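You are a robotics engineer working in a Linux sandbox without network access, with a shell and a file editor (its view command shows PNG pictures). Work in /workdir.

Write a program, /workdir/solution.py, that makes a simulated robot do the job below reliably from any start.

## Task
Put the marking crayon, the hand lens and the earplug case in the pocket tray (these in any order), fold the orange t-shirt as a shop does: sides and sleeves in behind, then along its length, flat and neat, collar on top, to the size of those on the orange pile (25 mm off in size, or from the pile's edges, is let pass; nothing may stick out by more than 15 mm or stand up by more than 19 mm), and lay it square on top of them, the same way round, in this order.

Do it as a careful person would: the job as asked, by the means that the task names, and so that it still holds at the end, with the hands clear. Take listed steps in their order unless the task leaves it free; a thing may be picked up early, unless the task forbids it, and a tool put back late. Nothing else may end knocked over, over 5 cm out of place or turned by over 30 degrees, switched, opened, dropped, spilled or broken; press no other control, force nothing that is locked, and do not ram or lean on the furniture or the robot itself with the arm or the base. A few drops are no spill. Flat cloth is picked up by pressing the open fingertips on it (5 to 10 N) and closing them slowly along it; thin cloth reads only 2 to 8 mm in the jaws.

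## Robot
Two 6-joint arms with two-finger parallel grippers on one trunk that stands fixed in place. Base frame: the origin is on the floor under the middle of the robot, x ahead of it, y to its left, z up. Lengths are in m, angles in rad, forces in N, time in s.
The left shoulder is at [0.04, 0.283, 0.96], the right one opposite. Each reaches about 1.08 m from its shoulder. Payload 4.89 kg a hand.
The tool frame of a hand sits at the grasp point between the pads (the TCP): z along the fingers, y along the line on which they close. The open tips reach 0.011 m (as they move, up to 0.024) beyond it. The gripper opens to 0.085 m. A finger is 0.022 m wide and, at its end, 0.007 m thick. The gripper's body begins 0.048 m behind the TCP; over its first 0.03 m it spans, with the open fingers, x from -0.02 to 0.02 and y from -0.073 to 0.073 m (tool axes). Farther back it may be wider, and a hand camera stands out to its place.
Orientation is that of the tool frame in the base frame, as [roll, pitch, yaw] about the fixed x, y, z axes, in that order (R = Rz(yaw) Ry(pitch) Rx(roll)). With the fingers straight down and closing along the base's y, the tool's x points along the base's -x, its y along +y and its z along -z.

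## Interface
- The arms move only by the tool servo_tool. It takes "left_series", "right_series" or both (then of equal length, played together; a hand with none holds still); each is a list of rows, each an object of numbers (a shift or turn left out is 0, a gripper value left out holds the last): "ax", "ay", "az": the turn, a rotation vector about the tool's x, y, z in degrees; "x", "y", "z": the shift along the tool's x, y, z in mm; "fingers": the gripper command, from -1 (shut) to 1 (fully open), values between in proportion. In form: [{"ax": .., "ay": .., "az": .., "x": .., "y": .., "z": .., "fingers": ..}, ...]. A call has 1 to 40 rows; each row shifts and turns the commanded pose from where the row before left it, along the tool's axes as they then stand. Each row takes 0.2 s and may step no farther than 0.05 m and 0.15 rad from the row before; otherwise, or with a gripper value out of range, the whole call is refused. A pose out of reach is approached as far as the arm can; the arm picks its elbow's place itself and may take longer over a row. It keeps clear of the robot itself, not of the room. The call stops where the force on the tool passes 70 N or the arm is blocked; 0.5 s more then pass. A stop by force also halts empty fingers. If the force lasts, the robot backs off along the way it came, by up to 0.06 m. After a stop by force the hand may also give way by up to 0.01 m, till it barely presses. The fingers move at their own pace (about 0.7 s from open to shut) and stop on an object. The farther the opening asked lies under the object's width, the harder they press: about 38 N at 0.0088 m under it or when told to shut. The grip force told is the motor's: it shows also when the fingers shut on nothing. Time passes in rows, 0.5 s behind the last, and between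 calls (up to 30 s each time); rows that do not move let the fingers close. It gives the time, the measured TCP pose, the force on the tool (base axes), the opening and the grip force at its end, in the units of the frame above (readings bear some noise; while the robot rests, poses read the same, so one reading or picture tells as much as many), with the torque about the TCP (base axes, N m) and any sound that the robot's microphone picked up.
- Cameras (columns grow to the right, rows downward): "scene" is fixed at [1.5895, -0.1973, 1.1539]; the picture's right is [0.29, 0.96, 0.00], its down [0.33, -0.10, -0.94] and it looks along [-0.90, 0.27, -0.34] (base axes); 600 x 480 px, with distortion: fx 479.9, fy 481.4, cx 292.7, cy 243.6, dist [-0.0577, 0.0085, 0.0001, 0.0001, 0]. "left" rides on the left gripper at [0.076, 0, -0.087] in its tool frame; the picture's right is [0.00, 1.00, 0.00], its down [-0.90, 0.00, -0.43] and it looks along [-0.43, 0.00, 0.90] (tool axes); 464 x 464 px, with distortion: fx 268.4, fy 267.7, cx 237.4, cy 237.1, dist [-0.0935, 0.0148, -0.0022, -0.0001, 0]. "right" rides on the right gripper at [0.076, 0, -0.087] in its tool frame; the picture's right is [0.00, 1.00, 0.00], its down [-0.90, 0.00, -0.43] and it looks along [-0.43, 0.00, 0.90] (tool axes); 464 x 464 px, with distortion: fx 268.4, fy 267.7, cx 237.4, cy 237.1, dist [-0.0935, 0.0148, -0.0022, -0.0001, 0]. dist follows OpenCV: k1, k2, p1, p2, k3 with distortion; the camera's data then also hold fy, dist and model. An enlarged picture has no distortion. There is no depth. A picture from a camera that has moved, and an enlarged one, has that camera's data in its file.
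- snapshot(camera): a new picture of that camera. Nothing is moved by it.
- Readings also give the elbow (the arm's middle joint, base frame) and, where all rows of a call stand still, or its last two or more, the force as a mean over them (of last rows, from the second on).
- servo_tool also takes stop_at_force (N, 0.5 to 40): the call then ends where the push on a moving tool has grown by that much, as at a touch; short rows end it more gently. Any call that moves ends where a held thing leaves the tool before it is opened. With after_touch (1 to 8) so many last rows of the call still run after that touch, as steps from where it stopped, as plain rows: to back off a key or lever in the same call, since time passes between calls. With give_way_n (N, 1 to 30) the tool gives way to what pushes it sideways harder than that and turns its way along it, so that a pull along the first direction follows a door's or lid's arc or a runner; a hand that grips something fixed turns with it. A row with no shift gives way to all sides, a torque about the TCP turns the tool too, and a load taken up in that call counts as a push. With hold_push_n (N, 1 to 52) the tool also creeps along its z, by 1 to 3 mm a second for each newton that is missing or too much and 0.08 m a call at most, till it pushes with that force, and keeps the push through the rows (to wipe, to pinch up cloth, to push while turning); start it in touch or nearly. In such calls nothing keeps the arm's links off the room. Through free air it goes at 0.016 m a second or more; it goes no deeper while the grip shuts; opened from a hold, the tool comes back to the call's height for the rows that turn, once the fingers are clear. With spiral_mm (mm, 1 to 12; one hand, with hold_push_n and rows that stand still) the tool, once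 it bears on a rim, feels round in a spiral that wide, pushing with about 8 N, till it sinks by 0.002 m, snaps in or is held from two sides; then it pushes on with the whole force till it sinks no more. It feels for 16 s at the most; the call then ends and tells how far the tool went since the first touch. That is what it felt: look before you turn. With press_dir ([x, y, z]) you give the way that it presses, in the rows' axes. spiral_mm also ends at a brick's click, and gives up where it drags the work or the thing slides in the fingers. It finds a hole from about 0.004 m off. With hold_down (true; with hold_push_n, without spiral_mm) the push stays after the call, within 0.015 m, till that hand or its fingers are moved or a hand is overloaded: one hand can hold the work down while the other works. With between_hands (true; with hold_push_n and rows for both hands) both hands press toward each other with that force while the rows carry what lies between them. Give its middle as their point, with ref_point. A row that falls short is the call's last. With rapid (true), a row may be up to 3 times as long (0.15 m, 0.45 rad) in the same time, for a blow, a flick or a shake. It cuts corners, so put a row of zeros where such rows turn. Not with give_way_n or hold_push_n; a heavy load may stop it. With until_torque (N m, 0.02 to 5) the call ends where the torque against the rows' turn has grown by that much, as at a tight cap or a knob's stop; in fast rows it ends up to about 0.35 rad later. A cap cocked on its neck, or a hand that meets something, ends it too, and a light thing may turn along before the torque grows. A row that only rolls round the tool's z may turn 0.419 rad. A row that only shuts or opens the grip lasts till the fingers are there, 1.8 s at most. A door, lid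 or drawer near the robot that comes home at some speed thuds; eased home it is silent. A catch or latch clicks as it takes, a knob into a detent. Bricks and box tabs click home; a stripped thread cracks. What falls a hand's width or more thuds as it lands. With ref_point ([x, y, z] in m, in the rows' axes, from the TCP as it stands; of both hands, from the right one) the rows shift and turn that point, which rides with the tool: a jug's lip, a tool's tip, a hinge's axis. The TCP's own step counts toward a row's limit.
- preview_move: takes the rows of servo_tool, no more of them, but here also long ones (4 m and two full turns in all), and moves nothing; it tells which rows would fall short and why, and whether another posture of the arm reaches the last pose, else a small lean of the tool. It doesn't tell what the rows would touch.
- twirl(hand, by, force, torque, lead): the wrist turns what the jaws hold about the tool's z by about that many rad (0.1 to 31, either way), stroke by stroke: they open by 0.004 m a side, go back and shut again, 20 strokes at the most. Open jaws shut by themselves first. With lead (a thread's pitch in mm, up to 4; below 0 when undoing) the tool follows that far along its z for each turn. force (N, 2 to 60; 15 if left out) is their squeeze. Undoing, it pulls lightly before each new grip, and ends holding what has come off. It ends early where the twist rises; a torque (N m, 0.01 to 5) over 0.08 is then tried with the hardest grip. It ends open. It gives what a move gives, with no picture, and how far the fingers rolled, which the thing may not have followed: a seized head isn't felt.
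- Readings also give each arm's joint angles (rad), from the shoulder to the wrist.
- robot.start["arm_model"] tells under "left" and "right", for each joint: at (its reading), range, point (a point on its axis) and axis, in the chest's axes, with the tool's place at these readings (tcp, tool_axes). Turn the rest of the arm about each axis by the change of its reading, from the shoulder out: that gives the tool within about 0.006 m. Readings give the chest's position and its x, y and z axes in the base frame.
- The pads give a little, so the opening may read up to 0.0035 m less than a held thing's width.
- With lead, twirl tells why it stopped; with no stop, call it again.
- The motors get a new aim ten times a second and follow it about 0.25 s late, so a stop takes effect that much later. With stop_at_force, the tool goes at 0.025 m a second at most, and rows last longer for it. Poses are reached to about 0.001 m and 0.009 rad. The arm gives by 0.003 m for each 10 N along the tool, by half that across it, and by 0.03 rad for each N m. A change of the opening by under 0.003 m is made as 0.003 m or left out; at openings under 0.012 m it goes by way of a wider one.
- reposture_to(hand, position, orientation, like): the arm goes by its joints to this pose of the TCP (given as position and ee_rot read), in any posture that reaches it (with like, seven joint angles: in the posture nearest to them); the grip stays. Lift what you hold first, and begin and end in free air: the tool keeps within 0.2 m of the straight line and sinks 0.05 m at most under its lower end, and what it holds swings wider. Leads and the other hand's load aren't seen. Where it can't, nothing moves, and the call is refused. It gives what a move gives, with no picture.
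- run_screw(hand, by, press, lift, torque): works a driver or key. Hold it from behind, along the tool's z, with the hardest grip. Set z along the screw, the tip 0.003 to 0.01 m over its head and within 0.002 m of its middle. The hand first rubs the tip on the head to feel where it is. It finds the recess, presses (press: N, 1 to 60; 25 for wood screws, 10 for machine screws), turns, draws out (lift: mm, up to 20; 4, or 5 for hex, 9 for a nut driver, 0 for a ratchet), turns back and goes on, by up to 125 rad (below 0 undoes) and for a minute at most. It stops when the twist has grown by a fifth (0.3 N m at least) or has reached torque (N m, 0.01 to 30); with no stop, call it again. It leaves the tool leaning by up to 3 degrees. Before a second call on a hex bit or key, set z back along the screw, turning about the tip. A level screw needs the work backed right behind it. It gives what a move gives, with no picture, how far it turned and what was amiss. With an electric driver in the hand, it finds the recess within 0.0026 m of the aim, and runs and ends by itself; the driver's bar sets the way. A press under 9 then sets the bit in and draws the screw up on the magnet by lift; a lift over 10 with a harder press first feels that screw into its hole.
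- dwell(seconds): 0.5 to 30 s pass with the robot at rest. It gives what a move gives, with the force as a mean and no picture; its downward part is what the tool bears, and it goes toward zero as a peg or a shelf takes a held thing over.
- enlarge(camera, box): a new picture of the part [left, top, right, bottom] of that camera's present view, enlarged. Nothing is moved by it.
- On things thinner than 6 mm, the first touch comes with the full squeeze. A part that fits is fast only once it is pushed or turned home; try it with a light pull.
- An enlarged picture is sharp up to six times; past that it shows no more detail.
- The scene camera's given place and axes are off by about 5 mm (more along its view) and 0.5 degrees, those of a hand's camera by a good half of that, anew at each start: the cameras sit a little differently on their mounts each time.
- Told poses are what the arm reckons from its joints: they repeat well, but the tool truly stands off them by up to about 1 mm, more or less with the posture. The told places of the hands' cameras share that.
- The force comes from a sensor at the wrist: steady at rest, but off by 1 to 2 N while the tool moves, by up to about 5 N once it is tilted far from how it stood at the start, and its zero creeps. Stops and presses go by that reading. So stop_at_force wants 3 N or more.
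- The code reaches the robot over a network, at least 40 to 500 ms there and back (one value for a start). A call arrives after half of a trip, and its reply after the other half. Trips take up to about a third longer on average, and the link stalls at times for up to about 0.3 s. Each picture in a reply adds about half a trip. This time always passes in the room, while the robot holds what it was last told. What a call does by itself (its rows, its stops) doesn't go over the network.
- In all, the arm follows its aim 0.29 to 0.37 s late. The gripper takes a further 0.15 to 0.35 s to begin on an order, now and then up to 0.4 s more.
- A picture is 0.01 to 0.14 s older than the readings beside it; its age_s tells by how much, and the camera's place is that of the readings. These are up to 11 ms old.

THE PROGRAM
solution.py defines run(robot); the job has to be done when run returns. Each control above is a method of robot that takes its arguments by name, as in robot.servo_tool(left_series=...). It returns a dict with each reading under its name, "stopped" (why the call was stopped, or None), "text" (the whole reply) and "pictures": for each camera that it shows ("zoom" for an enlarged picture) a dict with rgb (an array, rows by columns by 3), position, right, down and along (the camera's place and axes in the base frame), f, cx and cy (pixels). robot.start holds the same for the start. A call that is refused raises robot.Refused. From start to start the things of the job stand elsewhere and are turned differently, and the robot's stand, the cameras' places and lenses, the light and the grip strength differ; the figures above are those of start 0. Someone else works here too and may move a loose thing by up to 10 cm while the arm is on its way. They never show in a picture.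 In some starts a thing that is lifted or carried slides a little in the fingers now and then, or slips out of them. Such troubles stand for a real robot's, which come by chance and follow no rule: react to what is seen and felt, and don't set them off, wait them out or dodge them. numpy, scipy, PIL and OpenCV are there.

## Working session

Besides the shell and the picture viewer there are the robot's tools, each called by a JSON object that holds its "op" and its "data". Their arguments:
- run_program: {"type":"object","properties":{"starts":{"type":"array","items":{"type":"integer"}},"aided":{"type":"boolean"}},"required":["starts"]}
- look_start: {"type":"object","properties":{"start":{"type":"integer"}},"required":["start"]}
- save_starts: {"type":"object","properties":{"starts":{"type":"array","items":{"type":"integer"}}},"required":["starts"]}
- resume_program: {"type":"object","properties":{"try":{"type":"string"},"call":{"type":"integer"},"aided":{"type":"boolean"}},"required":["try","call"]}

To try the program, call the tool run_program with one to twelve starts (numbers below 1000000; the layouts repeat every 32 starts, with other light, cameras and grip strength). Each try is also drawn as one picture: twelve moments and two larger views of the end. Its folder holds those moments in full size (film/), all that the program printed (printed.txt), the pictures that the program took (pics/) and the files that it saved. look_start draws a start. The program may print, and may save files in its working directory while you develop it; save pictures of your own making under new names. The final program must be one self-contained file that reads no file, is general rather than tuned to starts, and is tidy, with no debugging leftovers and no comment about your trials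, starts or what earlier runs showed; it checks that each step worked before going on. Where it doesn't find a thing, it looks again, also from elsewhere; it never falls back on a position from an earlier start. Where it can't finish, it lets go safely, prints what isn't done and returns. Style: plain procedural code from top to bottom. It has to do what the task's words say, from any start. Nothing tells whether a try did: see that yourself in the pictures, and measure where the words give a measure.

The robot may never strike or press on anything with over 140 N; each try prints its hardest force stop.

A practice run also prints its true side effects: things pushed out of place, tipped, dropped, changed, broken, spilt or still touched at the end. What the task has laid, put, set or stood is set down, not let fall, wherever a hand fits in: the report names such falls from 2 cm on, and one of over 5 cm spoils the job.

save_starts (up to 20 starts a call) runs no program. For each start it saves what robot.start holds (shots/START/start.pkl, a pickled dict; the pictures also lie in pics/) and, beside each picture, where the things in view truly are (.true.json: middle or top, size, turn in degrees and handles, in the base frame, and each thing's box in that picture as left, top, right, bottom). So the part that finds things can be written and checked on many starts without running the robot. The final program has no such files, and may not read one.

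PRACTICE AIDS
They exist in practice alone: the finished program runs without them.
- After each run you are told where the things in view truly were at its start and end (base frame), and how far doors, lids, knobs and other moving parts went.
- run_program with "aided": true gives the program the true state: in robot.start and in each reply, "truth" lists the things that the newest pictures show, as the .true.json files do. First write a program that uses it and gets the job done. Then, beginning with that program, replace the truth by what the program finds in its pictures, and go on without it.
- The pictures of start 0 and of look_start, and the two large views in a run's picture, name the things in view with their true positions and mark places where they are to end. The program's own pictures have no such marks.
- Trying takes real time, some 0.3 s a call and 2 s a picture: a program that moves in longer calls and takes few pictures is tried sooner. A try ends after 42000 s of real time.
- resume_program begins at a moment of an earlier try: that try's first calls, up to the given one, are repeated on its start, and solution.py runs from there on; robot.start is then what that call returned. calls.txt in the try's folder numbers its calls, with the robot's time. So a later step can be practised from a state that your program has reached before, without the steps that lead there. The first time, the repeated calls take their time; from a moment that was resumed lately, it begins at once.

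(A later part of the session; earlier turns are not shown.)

```bash
cd /workdir; ls; wc -l src/*.py dev/*.py
```

```text
dev
pics
runs
shots
solution.py
src
start0
tmp
   250 src/a_base.py
   206 src/a_base_old.py
   261 src/b_vision.py
   189 src/b_vision_old.py
   225 src/c_items.py
   412 src/d_cloth.py
   323 src/d_cloth_old.py
    41 src/e_run.py
   202 src/x1.py
    44 src/x2.py
    18 dev/big.py
     9 dev/build.py
    25 dev/caps.py
    83 dev/fake.py
    24 dev/heapfit.py
   141 dev/lib0.py
    12 dev/m.py
    42 dev/sheet.py
    19 dev/tv.py
    15 dev/tv2.py
    20 dev/view.py
  2561 total
```

```bash
cd /workdir; cat src/a_base.py
```

```text
import cv2
import numpy as np
from scipy import ndimage, stats
from scipy.spatial.transform import Rotation
import os, pickle, time  #DBG

# A hand's pose is [x, y, z, yaw, lean_x, lean_y] in m and degrees: the fingers point down, are
# turned by yaw (0: closing along y, camera toward the robot) and then lean toward (lean_x, lean_y).

TABLE = 0.74
TRAY_HEIGHT = 0.03
PILE_HEIGHT = 0.039
SHIRT_LENGTH = 0.685
PRINT_WIDTH = 0.186
ITEMS = {"marking crayon": (0.09, 0.018), "earplug case": (0.055, 0.038), "hand lens": (0.055, 0.025)}
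HANDS = ("left", "right")
SIDE = {"left": 1, "right": -1}
DOWN = np.diag([-1.0, 1.0, -1.0])
FULL_GAP = 0.085
OTHER = {"left": "right", "right": "left"}
OTHER_VIEWS = ((0.0, 0.0), (0.06, -0.15), (0.06, 0.15), (-0.04, -0.25), (-0.04, 0.25))
GIVE = np.array([0.00015, 0.00015, 0.0003])

state = {}
V = {}  #DBG


class Trouble(Exception):
    """A step cannot be finished."""

def log(*a):  #DBG
    with open("log.txt", "a") as f:  #DBG
        print("[%.0f|%.1f]" % (time.time() - state["t0"], state["reply"]["time"]), *[np.round(v, 3) if isinstance(v, (np.ndarray, float)) else v for v in a], file=f)  #DBG
def st():  #DBG
    r = state["reply"]  #DBG
    return " | ".join("%s %s F%s g%.1f/%.0f" % (h[0], np.round(r[h + "_position"], 3), r[h + "_wrist_force"], r[h + "_finger_gap"] * 1000, r[h + "_grip_force"]) for h in HANDS)  #DBG
def shirt_truth():  #DBG
    for t in state.get("truth") or []:  #DBG
        if t["name"] == "orange t-shirt":  #DBG
            return t  #DBG
def film(tag):  #DBG
    state["tag"] = tag; picture("scene"); t = shirt_truth()  #DBG
    log(tag, st(), *([t.get(k) for k in ("own_corners", "neck", "top_z")] if t else []))  #DBG

# ---------------------------------------------------------------- geometry


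def unit(degrees):
    return np.array([np.cos(np.radians(degrees)), np.sin(np.radians(degrees))])


def heading(v):
    return float(np.degrees(np.arctan2(v[1], v[0])))


def turned(v, degrees):
    c, s = unit(degrees)
    return np.asarray(v, float) @ np.array([[c, s], [-s, c]])


def wrap(angle, period=360):
    return (angle + period / 2) % period - period / 2


def make_pose(xy, z, yaw=0.0, lean=(0.0, 0.0)):
    return np.array([xy[0], xy[1], z, yaw, lean[0], lean[1]], float)


def at_height(pose, z):
    return np.r_[pose[:2], z, pose[3:]]


def swing(lean):
    return cv2.Rodrigues(np.radians([lean[1], -lean[0], 0.0]))[0]


def axes_of(pose):
    c, s = unit(pose[3])
    return swing(pose[4:]) @ np.array([[c, -s, 0], [s, c, 0], [0, 0, 1]]) @ DOWN


def pose_of(position, axes):
    z = axes[:, 2]
    lean = np.degrees(np.arccos(np.clip(-z[2], -1, 1))) * unit(heading(z))
    return np.r_[position, heading((swing(lean).T @ axes @ DOWN)[:, 0]), lean]


def tip_length(gap):
    """How far the fingertips stand out beyond the TCP at this opening."""
    return float(np.interp(gap, [0.02, 0.04, 0.06, 0.085], [0.0236, 0.0219, 0.0184, 0.0104]))


def reachable(hand, pose, spare=0.004):
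    """Whether the arm reaches the pose, with its wrist and camera clear of the table."""
    axes = axes_of(pose)
    base = np.array([0.06, 0.42 * SIDE[hand], 0.96])
    offset = -0.133 * SIDE[hand]
    wrist = pose[:3] - 0.242 * axes[:, 2] - base
    radius = np.hypot(wrist[0], wrist[1])
    if radius < 0.2:
        return False
    across = np.r_[unit(heading(wrist) - np.degrees(np.arcsin(offset / radius)) + 90), 0]
    outward = np.cross(axes[:, 2], across)
    outward /= np.linalg.norm(outward)
    forearm_end = wrist - offset * across - 0.1 * outward
    camera = pose[:3] + axes @ [0.076, 0, -0.087]
    return bool(np.linalg.norm(forearm_end) < 0.816 - spare
                and outward @ axes[:, 0] < 0.965
                and base[2] + forearm_end[2] > TABLE + 0.115
                and camera[2] > TABLE + 0.055)


def outward_of(hand, xy):
    """The heading in which a lean gains the hand most reach at this spot."""
    return heading(np.asarray(xy) - [0.06, 0.29 * SIDE[hand]])


def leaned(hand, pose):
    """The pose with the least extra lean that brings it within reach."""
    options = (pose + np.r_[0, 0, 0, 0, extra * unit(outward_of(hand, pose[:2]))] for extra in range(0, 50, 2))
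    return next((option for option in options if reachable(hand, option)), pose)


def tips_at(hand, xy, height, yaw, lean=(0.0, 0.0), gap=0.0, toward=None, most=74):
    """The pose with the fingertips at this height over a spot, leaning on as far as reach demands, or None."""
    toward = outward_of(hand, xy) if toward is None else toward
    for extra in range(0, most + 1, 2):
        pose = make_pose(xy, TABLE + height, yaw, np.asarray(lean) + extra * unit(toward))
        axes = axes_of(pose)
        pose[:3] -= tip_length(gap) * axes[:, 2]
        pose[2] += 0.011 * abs(axes[2, 0]) + (gap / 2 + 0.007) * abs(axes[2, 1])
        if reachable(hand, pose):
            return pose
    return None


def level_tips(hand, xy, height, yaw, gap, lean=0.0, most=36):
    """As tips_at, but leaning only square to the jaws, so that both fingertips stay at one height."""
    toward = yaw if unit(yaw) @ unit(outward_of(hand, xy)) > 0 else yaw + 180
    return tips_at(hand, xy, height, yaw, lean * unit(toward), gap, toward, most)


def raised(pose, by):
    return at_height(pose, pose[2] + by)


# ---------------------------------------------------------------- motion


def reading(hand, name):
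    return np.array(state["reply"][hand + "_" + name], float)


def measured(hand):
    axes = Rotation.from_euler("xyz", reading(hand, "ee_rot")).as_matrix()
    return pose_of(reading(hand, "position"), axes)


def where(hand):
    """The pose that the hand was last sent to."""
    return state["aim"][hand].copy()


def finger_value(gap):
    return float(np.clip(2 * gap / FULL_GAP - 1, -1, 1))


def play(tracks, gaps=None, **options):
    """Runs one pose a row for each hand in tracks; gaps gives the opening of each row or of all."""
    count = len(next(iter(tracks.values())))
    for first in range(0, count, 40):
        series = {}
        for hand, track in tracks.items():
            before, rows = state["aim"][hand], []
            gap = (gaps or {}).get(hand)
            for i, pose in enumerate(track[first:first + 40], first):
                axes = axes_of(before)
                shift = axes.T @ (pose[:3] - before[:3]) * 1000
                turn = Rotation.from_matrix(axes.T @ axes_of(pose)).as_rotvec(degrees=True)
                row = {k: round(float(v), 4) for k, v in zip(("x", "y", "z", "ax", "ay", "az"), np.r_[shift, turn])}
                if gap is not None:
                    row["fingers"] = finger_value(gap[i] if np.ndim(gap) else gap)
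                rows.append(row)
                before = pose
            series[hand + "_series"] = rows
            state["aim"][hand] = np.array(before, float)
        reply = state["reply"] = state["robot"].servo_tool(**series, **options)
        stopped = reply["stopped"]
        for hand in tracks:
            aim, now = state["aim"][hand], measured(hand)
            axes = axes_of(now)
            now[:3] -= axes @ (GIVE * (axes.T @ reading(hand, "wrist_force")))
            now[3] = aim[3] + wrap(now[3] - aim[3])
            miss = now[:2] - aim[:2] if "hold_push_n" in options else now[:3] - aim[:3]
            if not stopped and np.linalg.norm(miss) > 0.012:
                stopped = "the %s hand fell short" % hand
                log("SHORT", hand, aim, now, reply["text"][:200].replace("\n", " "))  #DBG
            state["aim"][hand] = now
        if stopped:
            if "as much as was asked" not in stopped: log("STOP", stopped[:120], st())  #DBG
            return stopped
    return None


def move(ways, step=0.048, gaps=None, **options):
    """Moves each hand through its list of poses, the hands together. Returns why it stopped, or None."""
    turn = 20 if options.get("rapid") else 8
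    tracks = {hand: [] for hand in ways}
    now = {hand: where(hand) for hand in ways}
    for goals in zip(*ways.values()):
        change = {hand: np.asarray(goal, float) - now[hand] for hand, goal in zip(ways, goals)}
        count = max(max(np.linalg.norm(d[:3]) / step, np.linalg.norm(d[3:]) / turn) for d in change.values())
        count = max(1, int(np.ceil(count)))
        for hand in ways:
            tracks[hand] += [now[hand] + change[hand] * (i + 1) / count for i in range(count)]
            now[hand] = tracks[hand][-1]
    return play(tracks, gaps, **options)


def travel(goals, gaps=None, clear=0.87):
    """Takes empty hands to their goals by way of a clear height."""
    if any(goal is None for goal in goals.values()):
        raise Trouble("a place is out of reach")
    for rapid in (True, False, False):
        ways = {hand: [] for hand in goals}
        if any(where(hand)[2] < clear - 0.03 for hand in goals):
            for hand in goals:
                ways[hand] += [leaned(hand, at_height(where(hand), max(where(hand)[2], clear)))]
        for hand, goal in goals.items():
            ways[hand] = 2 * ways[hand] + [goal if goal[2] >= clear else leaned(hand, at_height(goal, clear))]
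        stopped = move(ways, 0.11 if rapid else 0.048, gaps, rapid=rapid)
        if not stopped and any(goal[2] < clear for goal in goals.values()):
            stopped = move({hand: [goal] for hand, goal in goals.items()}, 0.025)
        if not stopped:
            return
        move({hand: [raised(where(hand), 0.03) - [0.03, 0, 0, 0, 0, 0]] for hand in goals})
    raise Trouble("the hands cannot get to their places")


def set_gaps(gaps):
    return play({hand: [where(hand)] for hand in gaps}, gaps)


def gap_of(hand):
    return float(reading(hand, "finger_gap"))


def parking(hand):
    return make_pose((0.5, 0.6 * SIDE[hand]), 1.08)
```

```bash
cd /workdir; cat src/b_vision.py
```

```text
# ---------------------------------------------------------------- vision


def picture(camera):
    reply = state["robot"].snapshot(camera=camera)
    state["truth"] = reply.get("truth"); state["n"] = state.get("n", 0) + 1  #DBG
    pickle.dump((dict(reply["pictures"][camera], camera=camera), reply.get("truth")), open("p%03d_%s_%s.pkl" % (state["n"], state.get("tag", ""), camera), "wb"))  #DBG
    return reply["pictures"][camera]


def look_down(hand, y, x=0.66):
    return leaned(hand, make_pose((x, y), 1.22, 0, (12, 0)))


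def look_round(shift=(0.0, 0.0), apart=0.25):
    """A picture from each hand, from high over the table."""
    travel({hand: look_down(hand, state["middle"] + apart * SIDE[hand] + shift[1], 0.66 + shift[0]) for hand in HANDS},
           {hand: FULL_GAP for hand in HANDS})
    return [picture(hand) for hand in HANDS]


def project(pic, points):
    """Pixels of base-frame points, and their undistorted directions in the picture."""
    d = np.asarray(points, float) - pic["position"]
    depth = np.maximum(d @ pic["along"], 1e-3)
    x, y = d @ pic["right"] / depth, d @ pic["down"] / depth
    k1, k2, p1, p2, k3 = pic["dist"]
    r2 = np.minimum(x * x + y * y, 2.5)
    gain = 1 + r2 * (k1 + r2 * (k2 + r2 * k3))
    u = x * gain + 2 * p1 * x * y + p2 * (r2 + 2 * x * x)
    v = y * gain + p1 * (r2 + 2 * y * y) + 2 * p2 * x * y
    return pic["cx"] + pic["f"] * u, pic["cy"] + pic["fy"] * v, x, y


def top_view(pics, height, box=(0.46, 1.22, -1.0, 0.9), res=0.002):
    """Hands' pictures laid on one level over the table (rows along x, columns along y), the table made white.

    Each spot is taken from the nearest camera that sees it.
    """
    x, y = np.meshgrid(np.arange(box[0], box[1], res), np.arange(box[2], box[3], res), indexing="ij")
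    spots = np.stack([x, y, np.full_like(x, TABLE + height)], -1)
    rgb, eye = np.zeros(spots.shape, np.float32), np.full(spots.shape, 9.0, np.float32)
    for pic in pics:
        u, v, right, down = project(pic, spots)
        rows, columns = pic["rgb"].shape[:2]
        clear_of_fingers = (down < 0.125) | ((np.abs(right) < 0.24) & (down < 0.5))
        use = (u > 1) & (u < columns - 2) & (v > 1) & (v < rows - 2) & clear_of_fingers
        use &= np.abs(y - pic["position"][1]) < np.abs(y - eye[..., 1])
        laid = cv2.remap(pic["rgb"], np.float32(np.clip(u, -9, 9999)), np.float32(np.clip(v, -9, 9999)), cv2.INTER_LINEAR)
        pixels = pic["rgb"][:rows * 3 // 5:3, ::3].reshape(-1, 3).astype(np.float32)
        grey = pixels[(np.ptp(pixels, axis=1) < 0.22 * pixels.max(1)) & (pixels.max(1) > 70)]
        white = np.percentile(grey, 65, axis=0) if len(grey) > 100 else np.full(3, 160.0)
        rgb[use], eye[use] = laid[use] / white, pic["position"]
    hue, saturation, value = cv2.split(cv2.cvtColor(rgb, cv2.COLOR_RGB2HSV))
    return dict(rgb=rgb, hue=hue, saturation=saturation, value=value, seen=eye[..., 2] < 9, eye=eye,
                x=x, y=y, xy=spots[..., :2], height=height, res=res)


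def box_round(xy, reach):
    return xy[0] - reach, xy[0] + reach, xy[1] - reach, xy[1] + reach


def disc(view, diameter):
    n = int(diameter / view["res"]) | 1
    return cv2.getStructuringElement(cv2.MORPH_ELLIPSE, (n, n))


def opened(view, mask, diameter):
    return cv2.morphologyEx(mask.astype(np.uint8), cv2.MORPH_OPEN, disc(view, diameter)) > 0


def closed(view, mask, diameter):
    return cv2.morphologyEx(mask.astype(np.uint8), cv2.MORPH_CLOSE, disc(view, diameter)) > 0


def grown(view, mask, margin):
    return cv2.dilate(mask.astype(np.uint8), disc(view, 2 * margin)) > 0


def coloured(view, name):
    low, high, saturation = dict(orange=(3, 36, 0.42), yellow=(37, 64, 0.45), green=(95, 175, 0.3),
                                 blue=(200, 240, 0.36), purple=(242, 352, 0.2))[name]
    return (view["hue"] > low) & (view["hue"] < high) & (view["saturation"] > saturation) & (view["value"] > 0.14)


def blobs(view, mask, least_area):
    """The connected parts of a mask with their holes filled, the largest first."""
    outlines = cv2.findContours(mask.astype(np.uint8), cv2.RETR_EXTERNAL, cv2.CHAIN_APPROX_SIMPLE)[0]
    return [cv2.drawContours(np.zeros(mask.shape, np.uint8), [outline], -1, 1, cv2.FILLED) > 0
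            for outline in sorted(outlines, key=cv2.contourArea, reverse=True)
            if cv2.contourArea(outline) * view["res"] ** 2 >= least_area]


def area_of(view, mask):
    return mask.sum() * view["res"] ** 2


def rectangle(points):
    """The least rectangle round the points; its heading is that of the long side."""
    centre, (a, b), angle = cv2.minAreaRect((points * 1000).astype(np.float32))
    if a < b:
        a, b, angle = b, a, angle + 90
    return dict(centre=np.array(centre) / 1000, length=a / 1000, width=b / 1000, heading=wrap(angle, 180))


def inside(rect, points, margin=0.0):
    local = turned(np.asarray(points) - rect["centre"], -rect["heading"])
    return (np.abs(local[..., 0]) < rect["length"] / 2 + margin) & (np.abs(local[..., 1]) < rect["width"] / 2 + margin)


def spot_of(rect, along, across=0.0):
    return rect["centre"] + turned([along, across], rect["heading"])


def corners_of(rect):
    return np.array([spot_of(rect, a * rect["length"] / 2, b * rect["width"] / 2) for a in (-1, 1) for b in (-1, 1)])


def hidden_by(view, rect, height, margin):
    """The part of a view that shows a block of this outline and height."""
    eye = view["eye"]
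    scale = (eye[..., 2:] - TABLE - height) / (eye[..., 2:] - TABLE - view["height"])
    return inside(rect, view["xy"], margin) | inside(rect, eye[..., :2] + (view["xy"] - eye[..., :2]) * scale, margin)


def wholly_seen(view, mask):
    return not (grown(view, mask, 0.006) & ~view["seen"]).any()


def edge_line(points, outward, low, high):
    """The outline's edge on one side, between two places along it: the heading of its normal and its offset."""
    local = turned(points, -outward)
    places = np.arange(low, high, 0.01)
    far = np.array([local[np.abs(local[:, 1] - place) < 0.005, 0].max(initial=-9) for place in places])
    if (far > -9).sum() < 5:
        raise Trouble("an edge of the shirt cannot be made out")
    slope, offset = stats.theilslopes(far[far > -9], places[far > -9], method="joint")[:2]
    return outward - np.degrees(np.arctan(slope)), offset / np.hypot(1, slope)


def ends_of(points, normal, offset, inset):
    """The two spots of a line that lie just inside the outline, from right to left as seen along its normal."""
    local = turned(points, -normal)
    along = local[np.abs(local[:, 0] - offset) < 0.008, 1]
    if len(along) == 0:
        raise Trouble("a fold line misses the shirt")
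    return turned([offset, along.min() + inset], normal), turned([offset, along.max() - inset], normal)


def find_table_edge(pics):
    """The x of the table's near edge: the sharp line along y that all pictures have at the same place."""
    scores = []
    for pic in pics:
        view = top_view([pic], 0.0)
        grey = cv2.blur(view["rgb"].mean(2), (21, 1))
        step = np.abs(grey[3:] - grey[:-3])
        fair = ndimage.minimum_filter(view["seen"] & (view["saturation"] < 0.2), (9, 21))[2:-1]
        sharp = step - ndimage.median_filter(step, (15, 1))
        scores.append((np.minimum(sharp, 0.03) * fair).sum(1) / np.maximum(fair.sum(1), 150))
    score = np.min([ndimage.maximum_filter1d(s, 7) for s in scores], 0) + 0.2 * np.mean(scores, 0)
    x = view["x"][2:-1, 0]
    return float(x[np.argmax(np.where(x < 0.8, score, -1))])


def find_table_end(pic, start, side):
    """The y at which the table's top ends, on going outward from start to the left (1) or right (-1)."""
    view = top_view([pic], 0.0, (state["edge"] + 0.03, state["edge"] + 0.45, start - 0.4, start + 0.4))
    colour = cv2.blur(view["rgb"], (1, 21))
    step = np.abs(colour[:, 3:] - colour[:, :-3]).max(2)
    fair = ndimage.minimum_filter(view["seen"], (21, 9))[:, 2:-1]
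    sharp = np.median(np.where(fair, step - ndimage.median_filter(step, (1, 15)), 1), 0)
    beyond = (view["y"][0, 2:-1] - start) * side
    return start + side * beyond[(beyond > 0) & (sharp > 0.02)].min(initial=0.35)


def find_tray(pic):
    view = top_view([pic], TRAY_HEIGHT - 0.004)
    for blob in blobs(view, opened(view, closed(view, coloured(view, "blue"), 0.008), 0.004), 0.012):
        rect = rectangle(view["xy"][blob])
        if 0.19 < rect["length"] < 0.26 and 0.115 < rect["width"] < 0.18 and wholly_seen(view, blob):
            return rect
    return None


def find_pile(pic, near=None, beside=None):
    """The outline of the pile of folded shirts; it is to cover the spot near, and the outline beside is no part of it."""
    view = top_view([pic], PILE_HEIGHT - 0.007, (0.36, 1.26, -1.1, 0.5))
    mask = coloured(view, "orange") & ~(inside(beside, view["xy"], 0.012) if beside else np.False_)
    for blob in blobs(view, opened(view, mask, 0.006), 0.06):
        rect = rectangle(view["xy"][blob])
        full = area_of(view, blob) > 0.84 * rect["length"] * rect["width"]
        if (full and 1.1 < rect["length"] / rect["width"] < 1.5 and wholly_seen(view, blob)
                and (near is None or inside(rect, near))):
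            return rect
    return None


def find_shirt(pics, height=0.006):
    """The loose shirt: the points that it covers, and those of the print on its chest."""
    view = top_view(pics, height)
    free = ~hidden_by(view, state["pile"], PILE_HEIGHT, 0.008)
    cloth = closed(view, (coloured(view, "orange") | coloured(view, "purple")) & free, 0.008)
    found = blobs(view, opened(view, cloth, 0.006), 0.02)
    cv2.imwrite(state.get("tag", "") + ".png", np.clip(view["rgb"][..., ::-1] * 170, 0, 255).astype(np.uint8))  #DBG
    if not found:
        return None
    red, blue = view["rgb"][..., 0], view["rgb"][..., 2]
    printed = (red < 1.5 * blue) & ~grown(view, ~found[0], 0.008)
    ink = blobs(view, closed(view, opened(view, printed, 0.006), 0.03), 0.001)
    return dict(points=view["xy"][found[0]], area=area_of(view, found[0]), ink=view["xy"][ink[0]] if ink else None)


def lens_ring(view, allowed):
    """The middle of the hand lens's black ring: the darkest round spot without colour."""
    chroma = view["saturation"] * view["value"]
    black = np.clip(0.5 - view["value"], 0, 0.3) * (chroma < 0.12) * view["seen"]
    spot = cv2.filter2D(black, -1, disc(view, 0.022) / disc(view, 0.022).sum())
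    around = cv2.filter2D(black, -1, disc(view, 0.06) / disc(view, 0.06).sum())
    score = (spot - 1.5 * around) * (allowed & ~grown(view, coloured(view, "orange"), 0.009))
    best = np.unravel_index(np.argmax(score), score.shape)
    state["score"] = score[best]  #DBG
    return view["xy"][best] if score[best] > 0.075 else None


def lens_heading(view, ring):
    """The way from the ring to the steel cover: the cover's sides and end show as edges there."""
    grey = cv2.GaussianBlur(view["rgb"].mean(2), (0, 0), 0.0007 / view["res"])
    plain = ~grown(view, coloured(view, "orange") | coloured(view, "green") | coloured(view, "yellow"), 0.002)
    gx, gy = [np.where(plain, g, 0) / view["res"] for g in np.gradient(grey)]

    def edge(angle, along, across, normal):
        spots = ring + turned(np.stack(np.broadcast_arrays(along, across), -1), angle)
        index = np.moveaxis((spots - view["xy"][0, 0]) / view["res"], -1, 0)
        n = unit(angle + normal)
        slope = n[0] * ndimage.map_coordinates(gx, index, order=1) + n[1] * ndimage.map_coordinates(gy, index, order=1)
        return np.sqrt(np.abs(slope.mean(1)).max())

    run = np.linspace(0.016, 0.037, 12)[None]
    side = np.linspace(0.006, 0.016, 11)[:, None]
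    end = np.linspace(0.036, 0.048, 13)[:, None]
    return max(range(-180, 180, 4), key=lambda a: edge(a, run, side, 90) + edge(a, run, -side, 90)
               + edge(a, end, np.linspace(-0.007, 0.007, 8)[None], 0))


def find_item(view, name, allowed):
    """The outline of a small item among the allowed spots of a view, or None."""
    length, width = ITEMS[name]
    if name == "hand lens":
        ring = lens_ring(view, allowed)
        if ring is None:
            return None
        angle = lens_heading(view, ring)
        return dict(centre=ring + 0.018 * unit(angle), heading=wrap(angle, 180), length=length, width=width)
    mask = coloured(view, "green" if name == "earplug case" else "yellow") & allowed
    for blob in blobs(view, grown(view, mask, 0.004), 0.3 * length * width):
        rect = rectangle(view["xy"][blob & mask])
        if rect["length"] > 0.45 * length and rect["width"] > 0.4 * width:
            return dict(rect, length=length, width=width)
    return None
```

```bash
cd /workdir; cat src/c_items.py
```

```text
# ---------------------------------------------------------------- the small things


def find_places():
    """Finds the table's edge, the tray and the pile."""
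    state.update(middle=-0.05, tray=None, pile=None)
    for shift in OTHER_VIEWS:
        pics = look_round(shift, 0.36)
        if shift == OTHER_VIEWS[0]:
            state["edge"] = find_table_edge(pics)
        note_places(pics)
        if state["tray"] and state["pile"]:
            state["home"] = dict(tray=state["tray"], pile=state["pile"])
            state["ends"] = (find_table_end(pics[1], corners_of(state["pile"])[:, 1].min() - 0.01, -1),
                             find_table_end(pics[0], corners_of(state["tray"])[:, 1].max() + 0.01, 1))
            state["middle"] = state["tray"]["centre"][1] - 0.43
            log("places", state["edge"], state["tray"], state["pile"])  #DBG
            return
    raise Trouble("the tray or the pile cannot be found")


def note_places(pics):
    state["tray"] = find_tray(pics[0]) or state["tray"]
    state["pile"] = find_pile(pics[1]) or state["pile"]


def on_table(view):
    return ((view["x"] > state["edge"] + 0.004) & (view["y"] > state["pile"]["centre"][1] - 0.18)
            & (view["y"] < state["tray"]["centre"][1] + 0.16))


def clutter_in(view, item, others):
    """What a finger must not land on beside an item."""
    mask = coloured(view, "orange") | (coloured(view, "blue") & inside(state["tray"], view["xy"], 0.01))
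    for other in others:
        mask |= inside(other, view["xy"], 0.002)
    return mask & ~inside(item, view["xy"], 0.003)


def grip_for(hand, item, view, others):
    """How the hand can take an item with both fingers clear of everything else, or None."""
    clutter = view["xy"][clutter_in(view, item, others)]
    options = [(0.0, 0, item["width"])]
    if item["length"] < 0.06:
        options.append((0.0, 90, item["length"]))
    options += [(share * item["length"], 0, item["width"]) for share in (0.16, -0.16, 0.3, -0.3)]
    for room in (0.022, 0.014):
        for along, turn, width in options:
            spot, yaw = spot_of(item, along), wrap(item["heading"] + turn, 180)
            fingers = dict(centre=spot, heading=yaw, length=0.022, width=width + room + 0.014)
            if inside(fingers, clutter, 0.003).sum() * view["res"] ** 2 < 1e-5:
                pose = level_tips(hand, spot, 0.004, yaw, width, most=22 if hand == "left" else 34)
                if pose is not None:
                    return dict(pose=pose, width=width, gap=width + room, item=item)
    return None


def holds(hand, grip):
    return abs(gap_of(hand) - grip["width"]) < 0.4 * grip["width"]


def pick_up(hand, name, grip, others):
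    """Looks at the item from close by and takes it. Returns the grip, or None."""
    travel({OTHER[hand]: parking(OTHER[hand])})
    for _ in range(3):
        travel({hand: leaned(hand, raised(grip["pose"], 0.095))}, {hand: FULL_GAP})
        before = grip["item"]["centre"]
        view = top_view([picture(hand)], 0.011, box_round(before, 0.15), 0.001)
        item = find_item(view, name, on_table(view))
        grip = item and grip_for(hand, item, view, others)
        log("close", hand, name, item, grip and grip["pose"])  #DBG
        if not grip:
            return None
        if np.linalg.norm(item["centre"] - before) < 0.025:
            break
    pose = grip["pose"]
    stopped = (move({hand: [leaned(hand, raised(pose, 0.06)), raised(pose, 0.026)]}, 0.03, {hand: grip["gap"]})
               or move({hand: [pose]}, 0.005, stop_at_force=6))
    if stopped and where(hand)[2] > pose[2] + 0.005:
        if not lies_on_cloth(view, item):
            return None
        move({hand: [raised(where(hand), 0.005)]})
    set_gaps({hand: grip["width"] - 0.009})
    if holds(hand, grip):
        move({hand: [raised(where(hand), 0.015)]})
    log("picked", st())  #DBG
    if holds(hand, grip):
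        return grip
    set_gaps({hand: FULL_GAP})
    return None


def lies_on_cloth(view, item):
    rim = inside(item, view["xy"], 0.02) & ~inside(item, view["xy"], 0.006) & view["seen"]
    return rim.any() and coloured(view, "orange")[rim].mean() > 0.7


def placing_pose(hand, grip, centre, direction, floor):
    """The pose that lays the held item at a spot, its length along the given heading."""
    pose, item = grip["pose"], grip["item"]
    turn = wrap(direction - item["heading"], 180)
    for turn in sorted((turn, turn - 180, turn + 180), key=lambda t: abs(pose[3] + t)):
        xy = centre + turned(pose[:2] - item["centre"], turn)
        place = make_pose(xy, pose[2] + floor, pose[3] + turn, turned(pose[4:], turn))
        if abs(place[3]) <= 125 and reachable(hand, place):
            return place
    return None


def carry_item(hand, grip, place):
    """Takes the held item, low over the cloth, to above its place. Tells whether it is still held."""
    over = [leaned(hand, at_height(pose, grip["pose"][2] + 0.085)) for pose in (where(hand), place)]
    for _ in range(2):
        if move({hand: over}) and holds(hand, grip):
            over = over[1:]
        else:
            break
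    return holds(hand, grip)


def set_down(hand, grip, place):
    if not move({hand: [raised(place, 0.025)]}, 0.03):
        move({hand: [raised(place, -0.002)]}, 0.005, stop_at_force=4)
    log("set down", place[2], st())  #DBG
    set_gaps({hand: grip["width"] + 0.016})
    move({hand: [leaned(hand, raised(where(hand), 0.06))]}, 0.03)


def tray_has_moved(pic):
    tray = state["tray"]
    view = top_view([pic], TRAY_HEIGHT / 2, box_round(tray["centre"], 0.25))
    blue = opened(view, coloured(view, "blue"), 0.006)
    bare = opened(view, view["seen"] & (view["saturation"] < 0.25) & (view["value"] > 0.6), 0.03)
    wrong = (blue & ~inside(tray, view["xy"], 0.018)) | (bare & inside(tray, view["xy"], -0.018))
    log("tray check", area_of(view, wrong))  #DBG
    return area_of(view, wrong) > 0.0015


def put_in_tray(name, grip):
    slot = 0.062 * (list(ITEMS).index(name) - 1)
    for _ in range(3):
        tray = state["tray"]
        centre = tray["centre"] + slot * unit(tray["heading"])
        for lean in (1.0, 0.5, 0.0):
            place = placing_pose("left", dict(grip, pose=grip["pose"] * [1, 1, 1, 1, lean, lean]), centre, tray["heading"] + 90, 0.004)
            if place is not None:
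                break
        else:
            raise Trouble("the tray is out of reach")
        if not carry_item("left", grip, place):
            return
        if not tray_has_moved(picture("left")):
            break
        move({"left": [leaned("left", make_pose(tray["centre"] - [0.06, 0], 1.12, 0, (8, 0)))]})
        state["tray"] = find_tray(picture("left")) or tray
    set_down("left", grip, place)


def hand_over(grip, view, others):
    """Lays what the right hand holds on a free spot that the left hand reaches."""
    clutter = clutter_in(view, grip["item"], others) | ~view["seen"]
    room = ndimage.distance_transform_edt(~clutter) * view["res"]
    left, right = [np.linalg.norm(view["xy"] - [0.06, 0.42 * SIDE[hand]], axis=2) for hand in HANDS]
    cost = (2 * np.maximum(left - 0.9, 0) + 30 * np.maximum(0.055 - room, 0) + 0.5 * view["y"]
            + 9 * ((view["x"] < state["edge"] + 0.05) | (left > 0.985) | (right > 0.88)))
    spot = view["xy"][np.unravel_index(np.argmin(cost), cost.shape)]
    place = placing_pose("right", grip, spot, outward_of("left", spot), 0.0)
    log("relay", spot, place)  #DBG
    if place is None:
        place = grip["pose"]
    if carry_item("right", grip, place):
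        set_down("right", grip, place)


def slide_clear(item, view, others):
    """Slides an item that cannot be gripped where it lies to a freer and nearer spot, with a fingertip on it."""
    hand = "right" if item["centre"][1] < state["middle"] + 0.1 else "left"
    clutter = view["xy"][clutter_in(view, item, others)]

    def merit(step):
        room = [np.linalg.norm(clutter - item["centre"] - share * step, axis=1).min(initial=0.06) for share in (0.4, 1)]
        spot = item["centre"] + step
        reach = np.linalg.norm(spot - [0.06, 0.42 * SIDE[hand]])
        return sum(room) - max(reach - 0.9, 0) - (spot[0] < state["edge"] + 0.05)

    step = max((0.05 * unit(angle) for angle in range(0, 360, 20)), key=merit)
    start = tips_at(hand, item["centre"], 0.06, wrap(outward_of(hand, item["centre"]), 180))
    log("slide", item, step)  #DBG
    travel({OTHER[hand]: parking(OTHER[hand])})
    travel({hand: start}, {hand: 0.0})
    if move({hand: [raised(start, -0.052)]}, 0.005, stop_at_force=3):
        move({hand: [where(hand) + np.r_[step, 0, 0, 0, 0]]}, 0.008, hold_push_n=4)


def stow_items():
    """Puts the small things in the tray; what the left hand cannot reach, the right hand brings to it."""
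    misses, last_seen = 0, {}
    for _ in range(20):
        state["tag"] = "I"  #DBG
        pics = look_round(OTHER_VIEWS[misses % len(OTHER_VIEWS)])
        note_places(pics)
        view = top_view(pics, 0.012)
        found = {name: find_item(view, name, on_table(view)) for name in ITEMS}
        loose = {name: item for name, item in found.items() if item and not inside(state["tray"], item["centre"], -0.01)}
        log("items", {n: i and (np.round(i["centre"], 3).tolist(), round(i["heading"])) for n, i in found.items()}, list(loose), state["score"])  #DBG
        if not loose and all(found.values()):
            return
        misses += not loose
        last_seen.update({name: item for name, item in found.items() if item})
        others = {name: [item for other, item in last_seen.items() if other != name] for name in loose}
        plans = ((hand, name, grip_for(hand, item, view, others[name])) for hand in HANDS for name, item in loose.items())
        hand, name, grip = next((plan for plan in plans if plan[2]), (None, next(iter(loose), None), None))
        if grip:
            grip = pick_up(hand, name, grip, others[name])
            if grip and hand == "left":
                put_in_tray(name, grip)
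            elif grip:
                hand_over(grip, view, others[name])
            else:
                misses += 1
        elif name:
            slide_clear(loose[name], view, others[name])
    raise Trouble("not all of the small things could be put in the tray")
```

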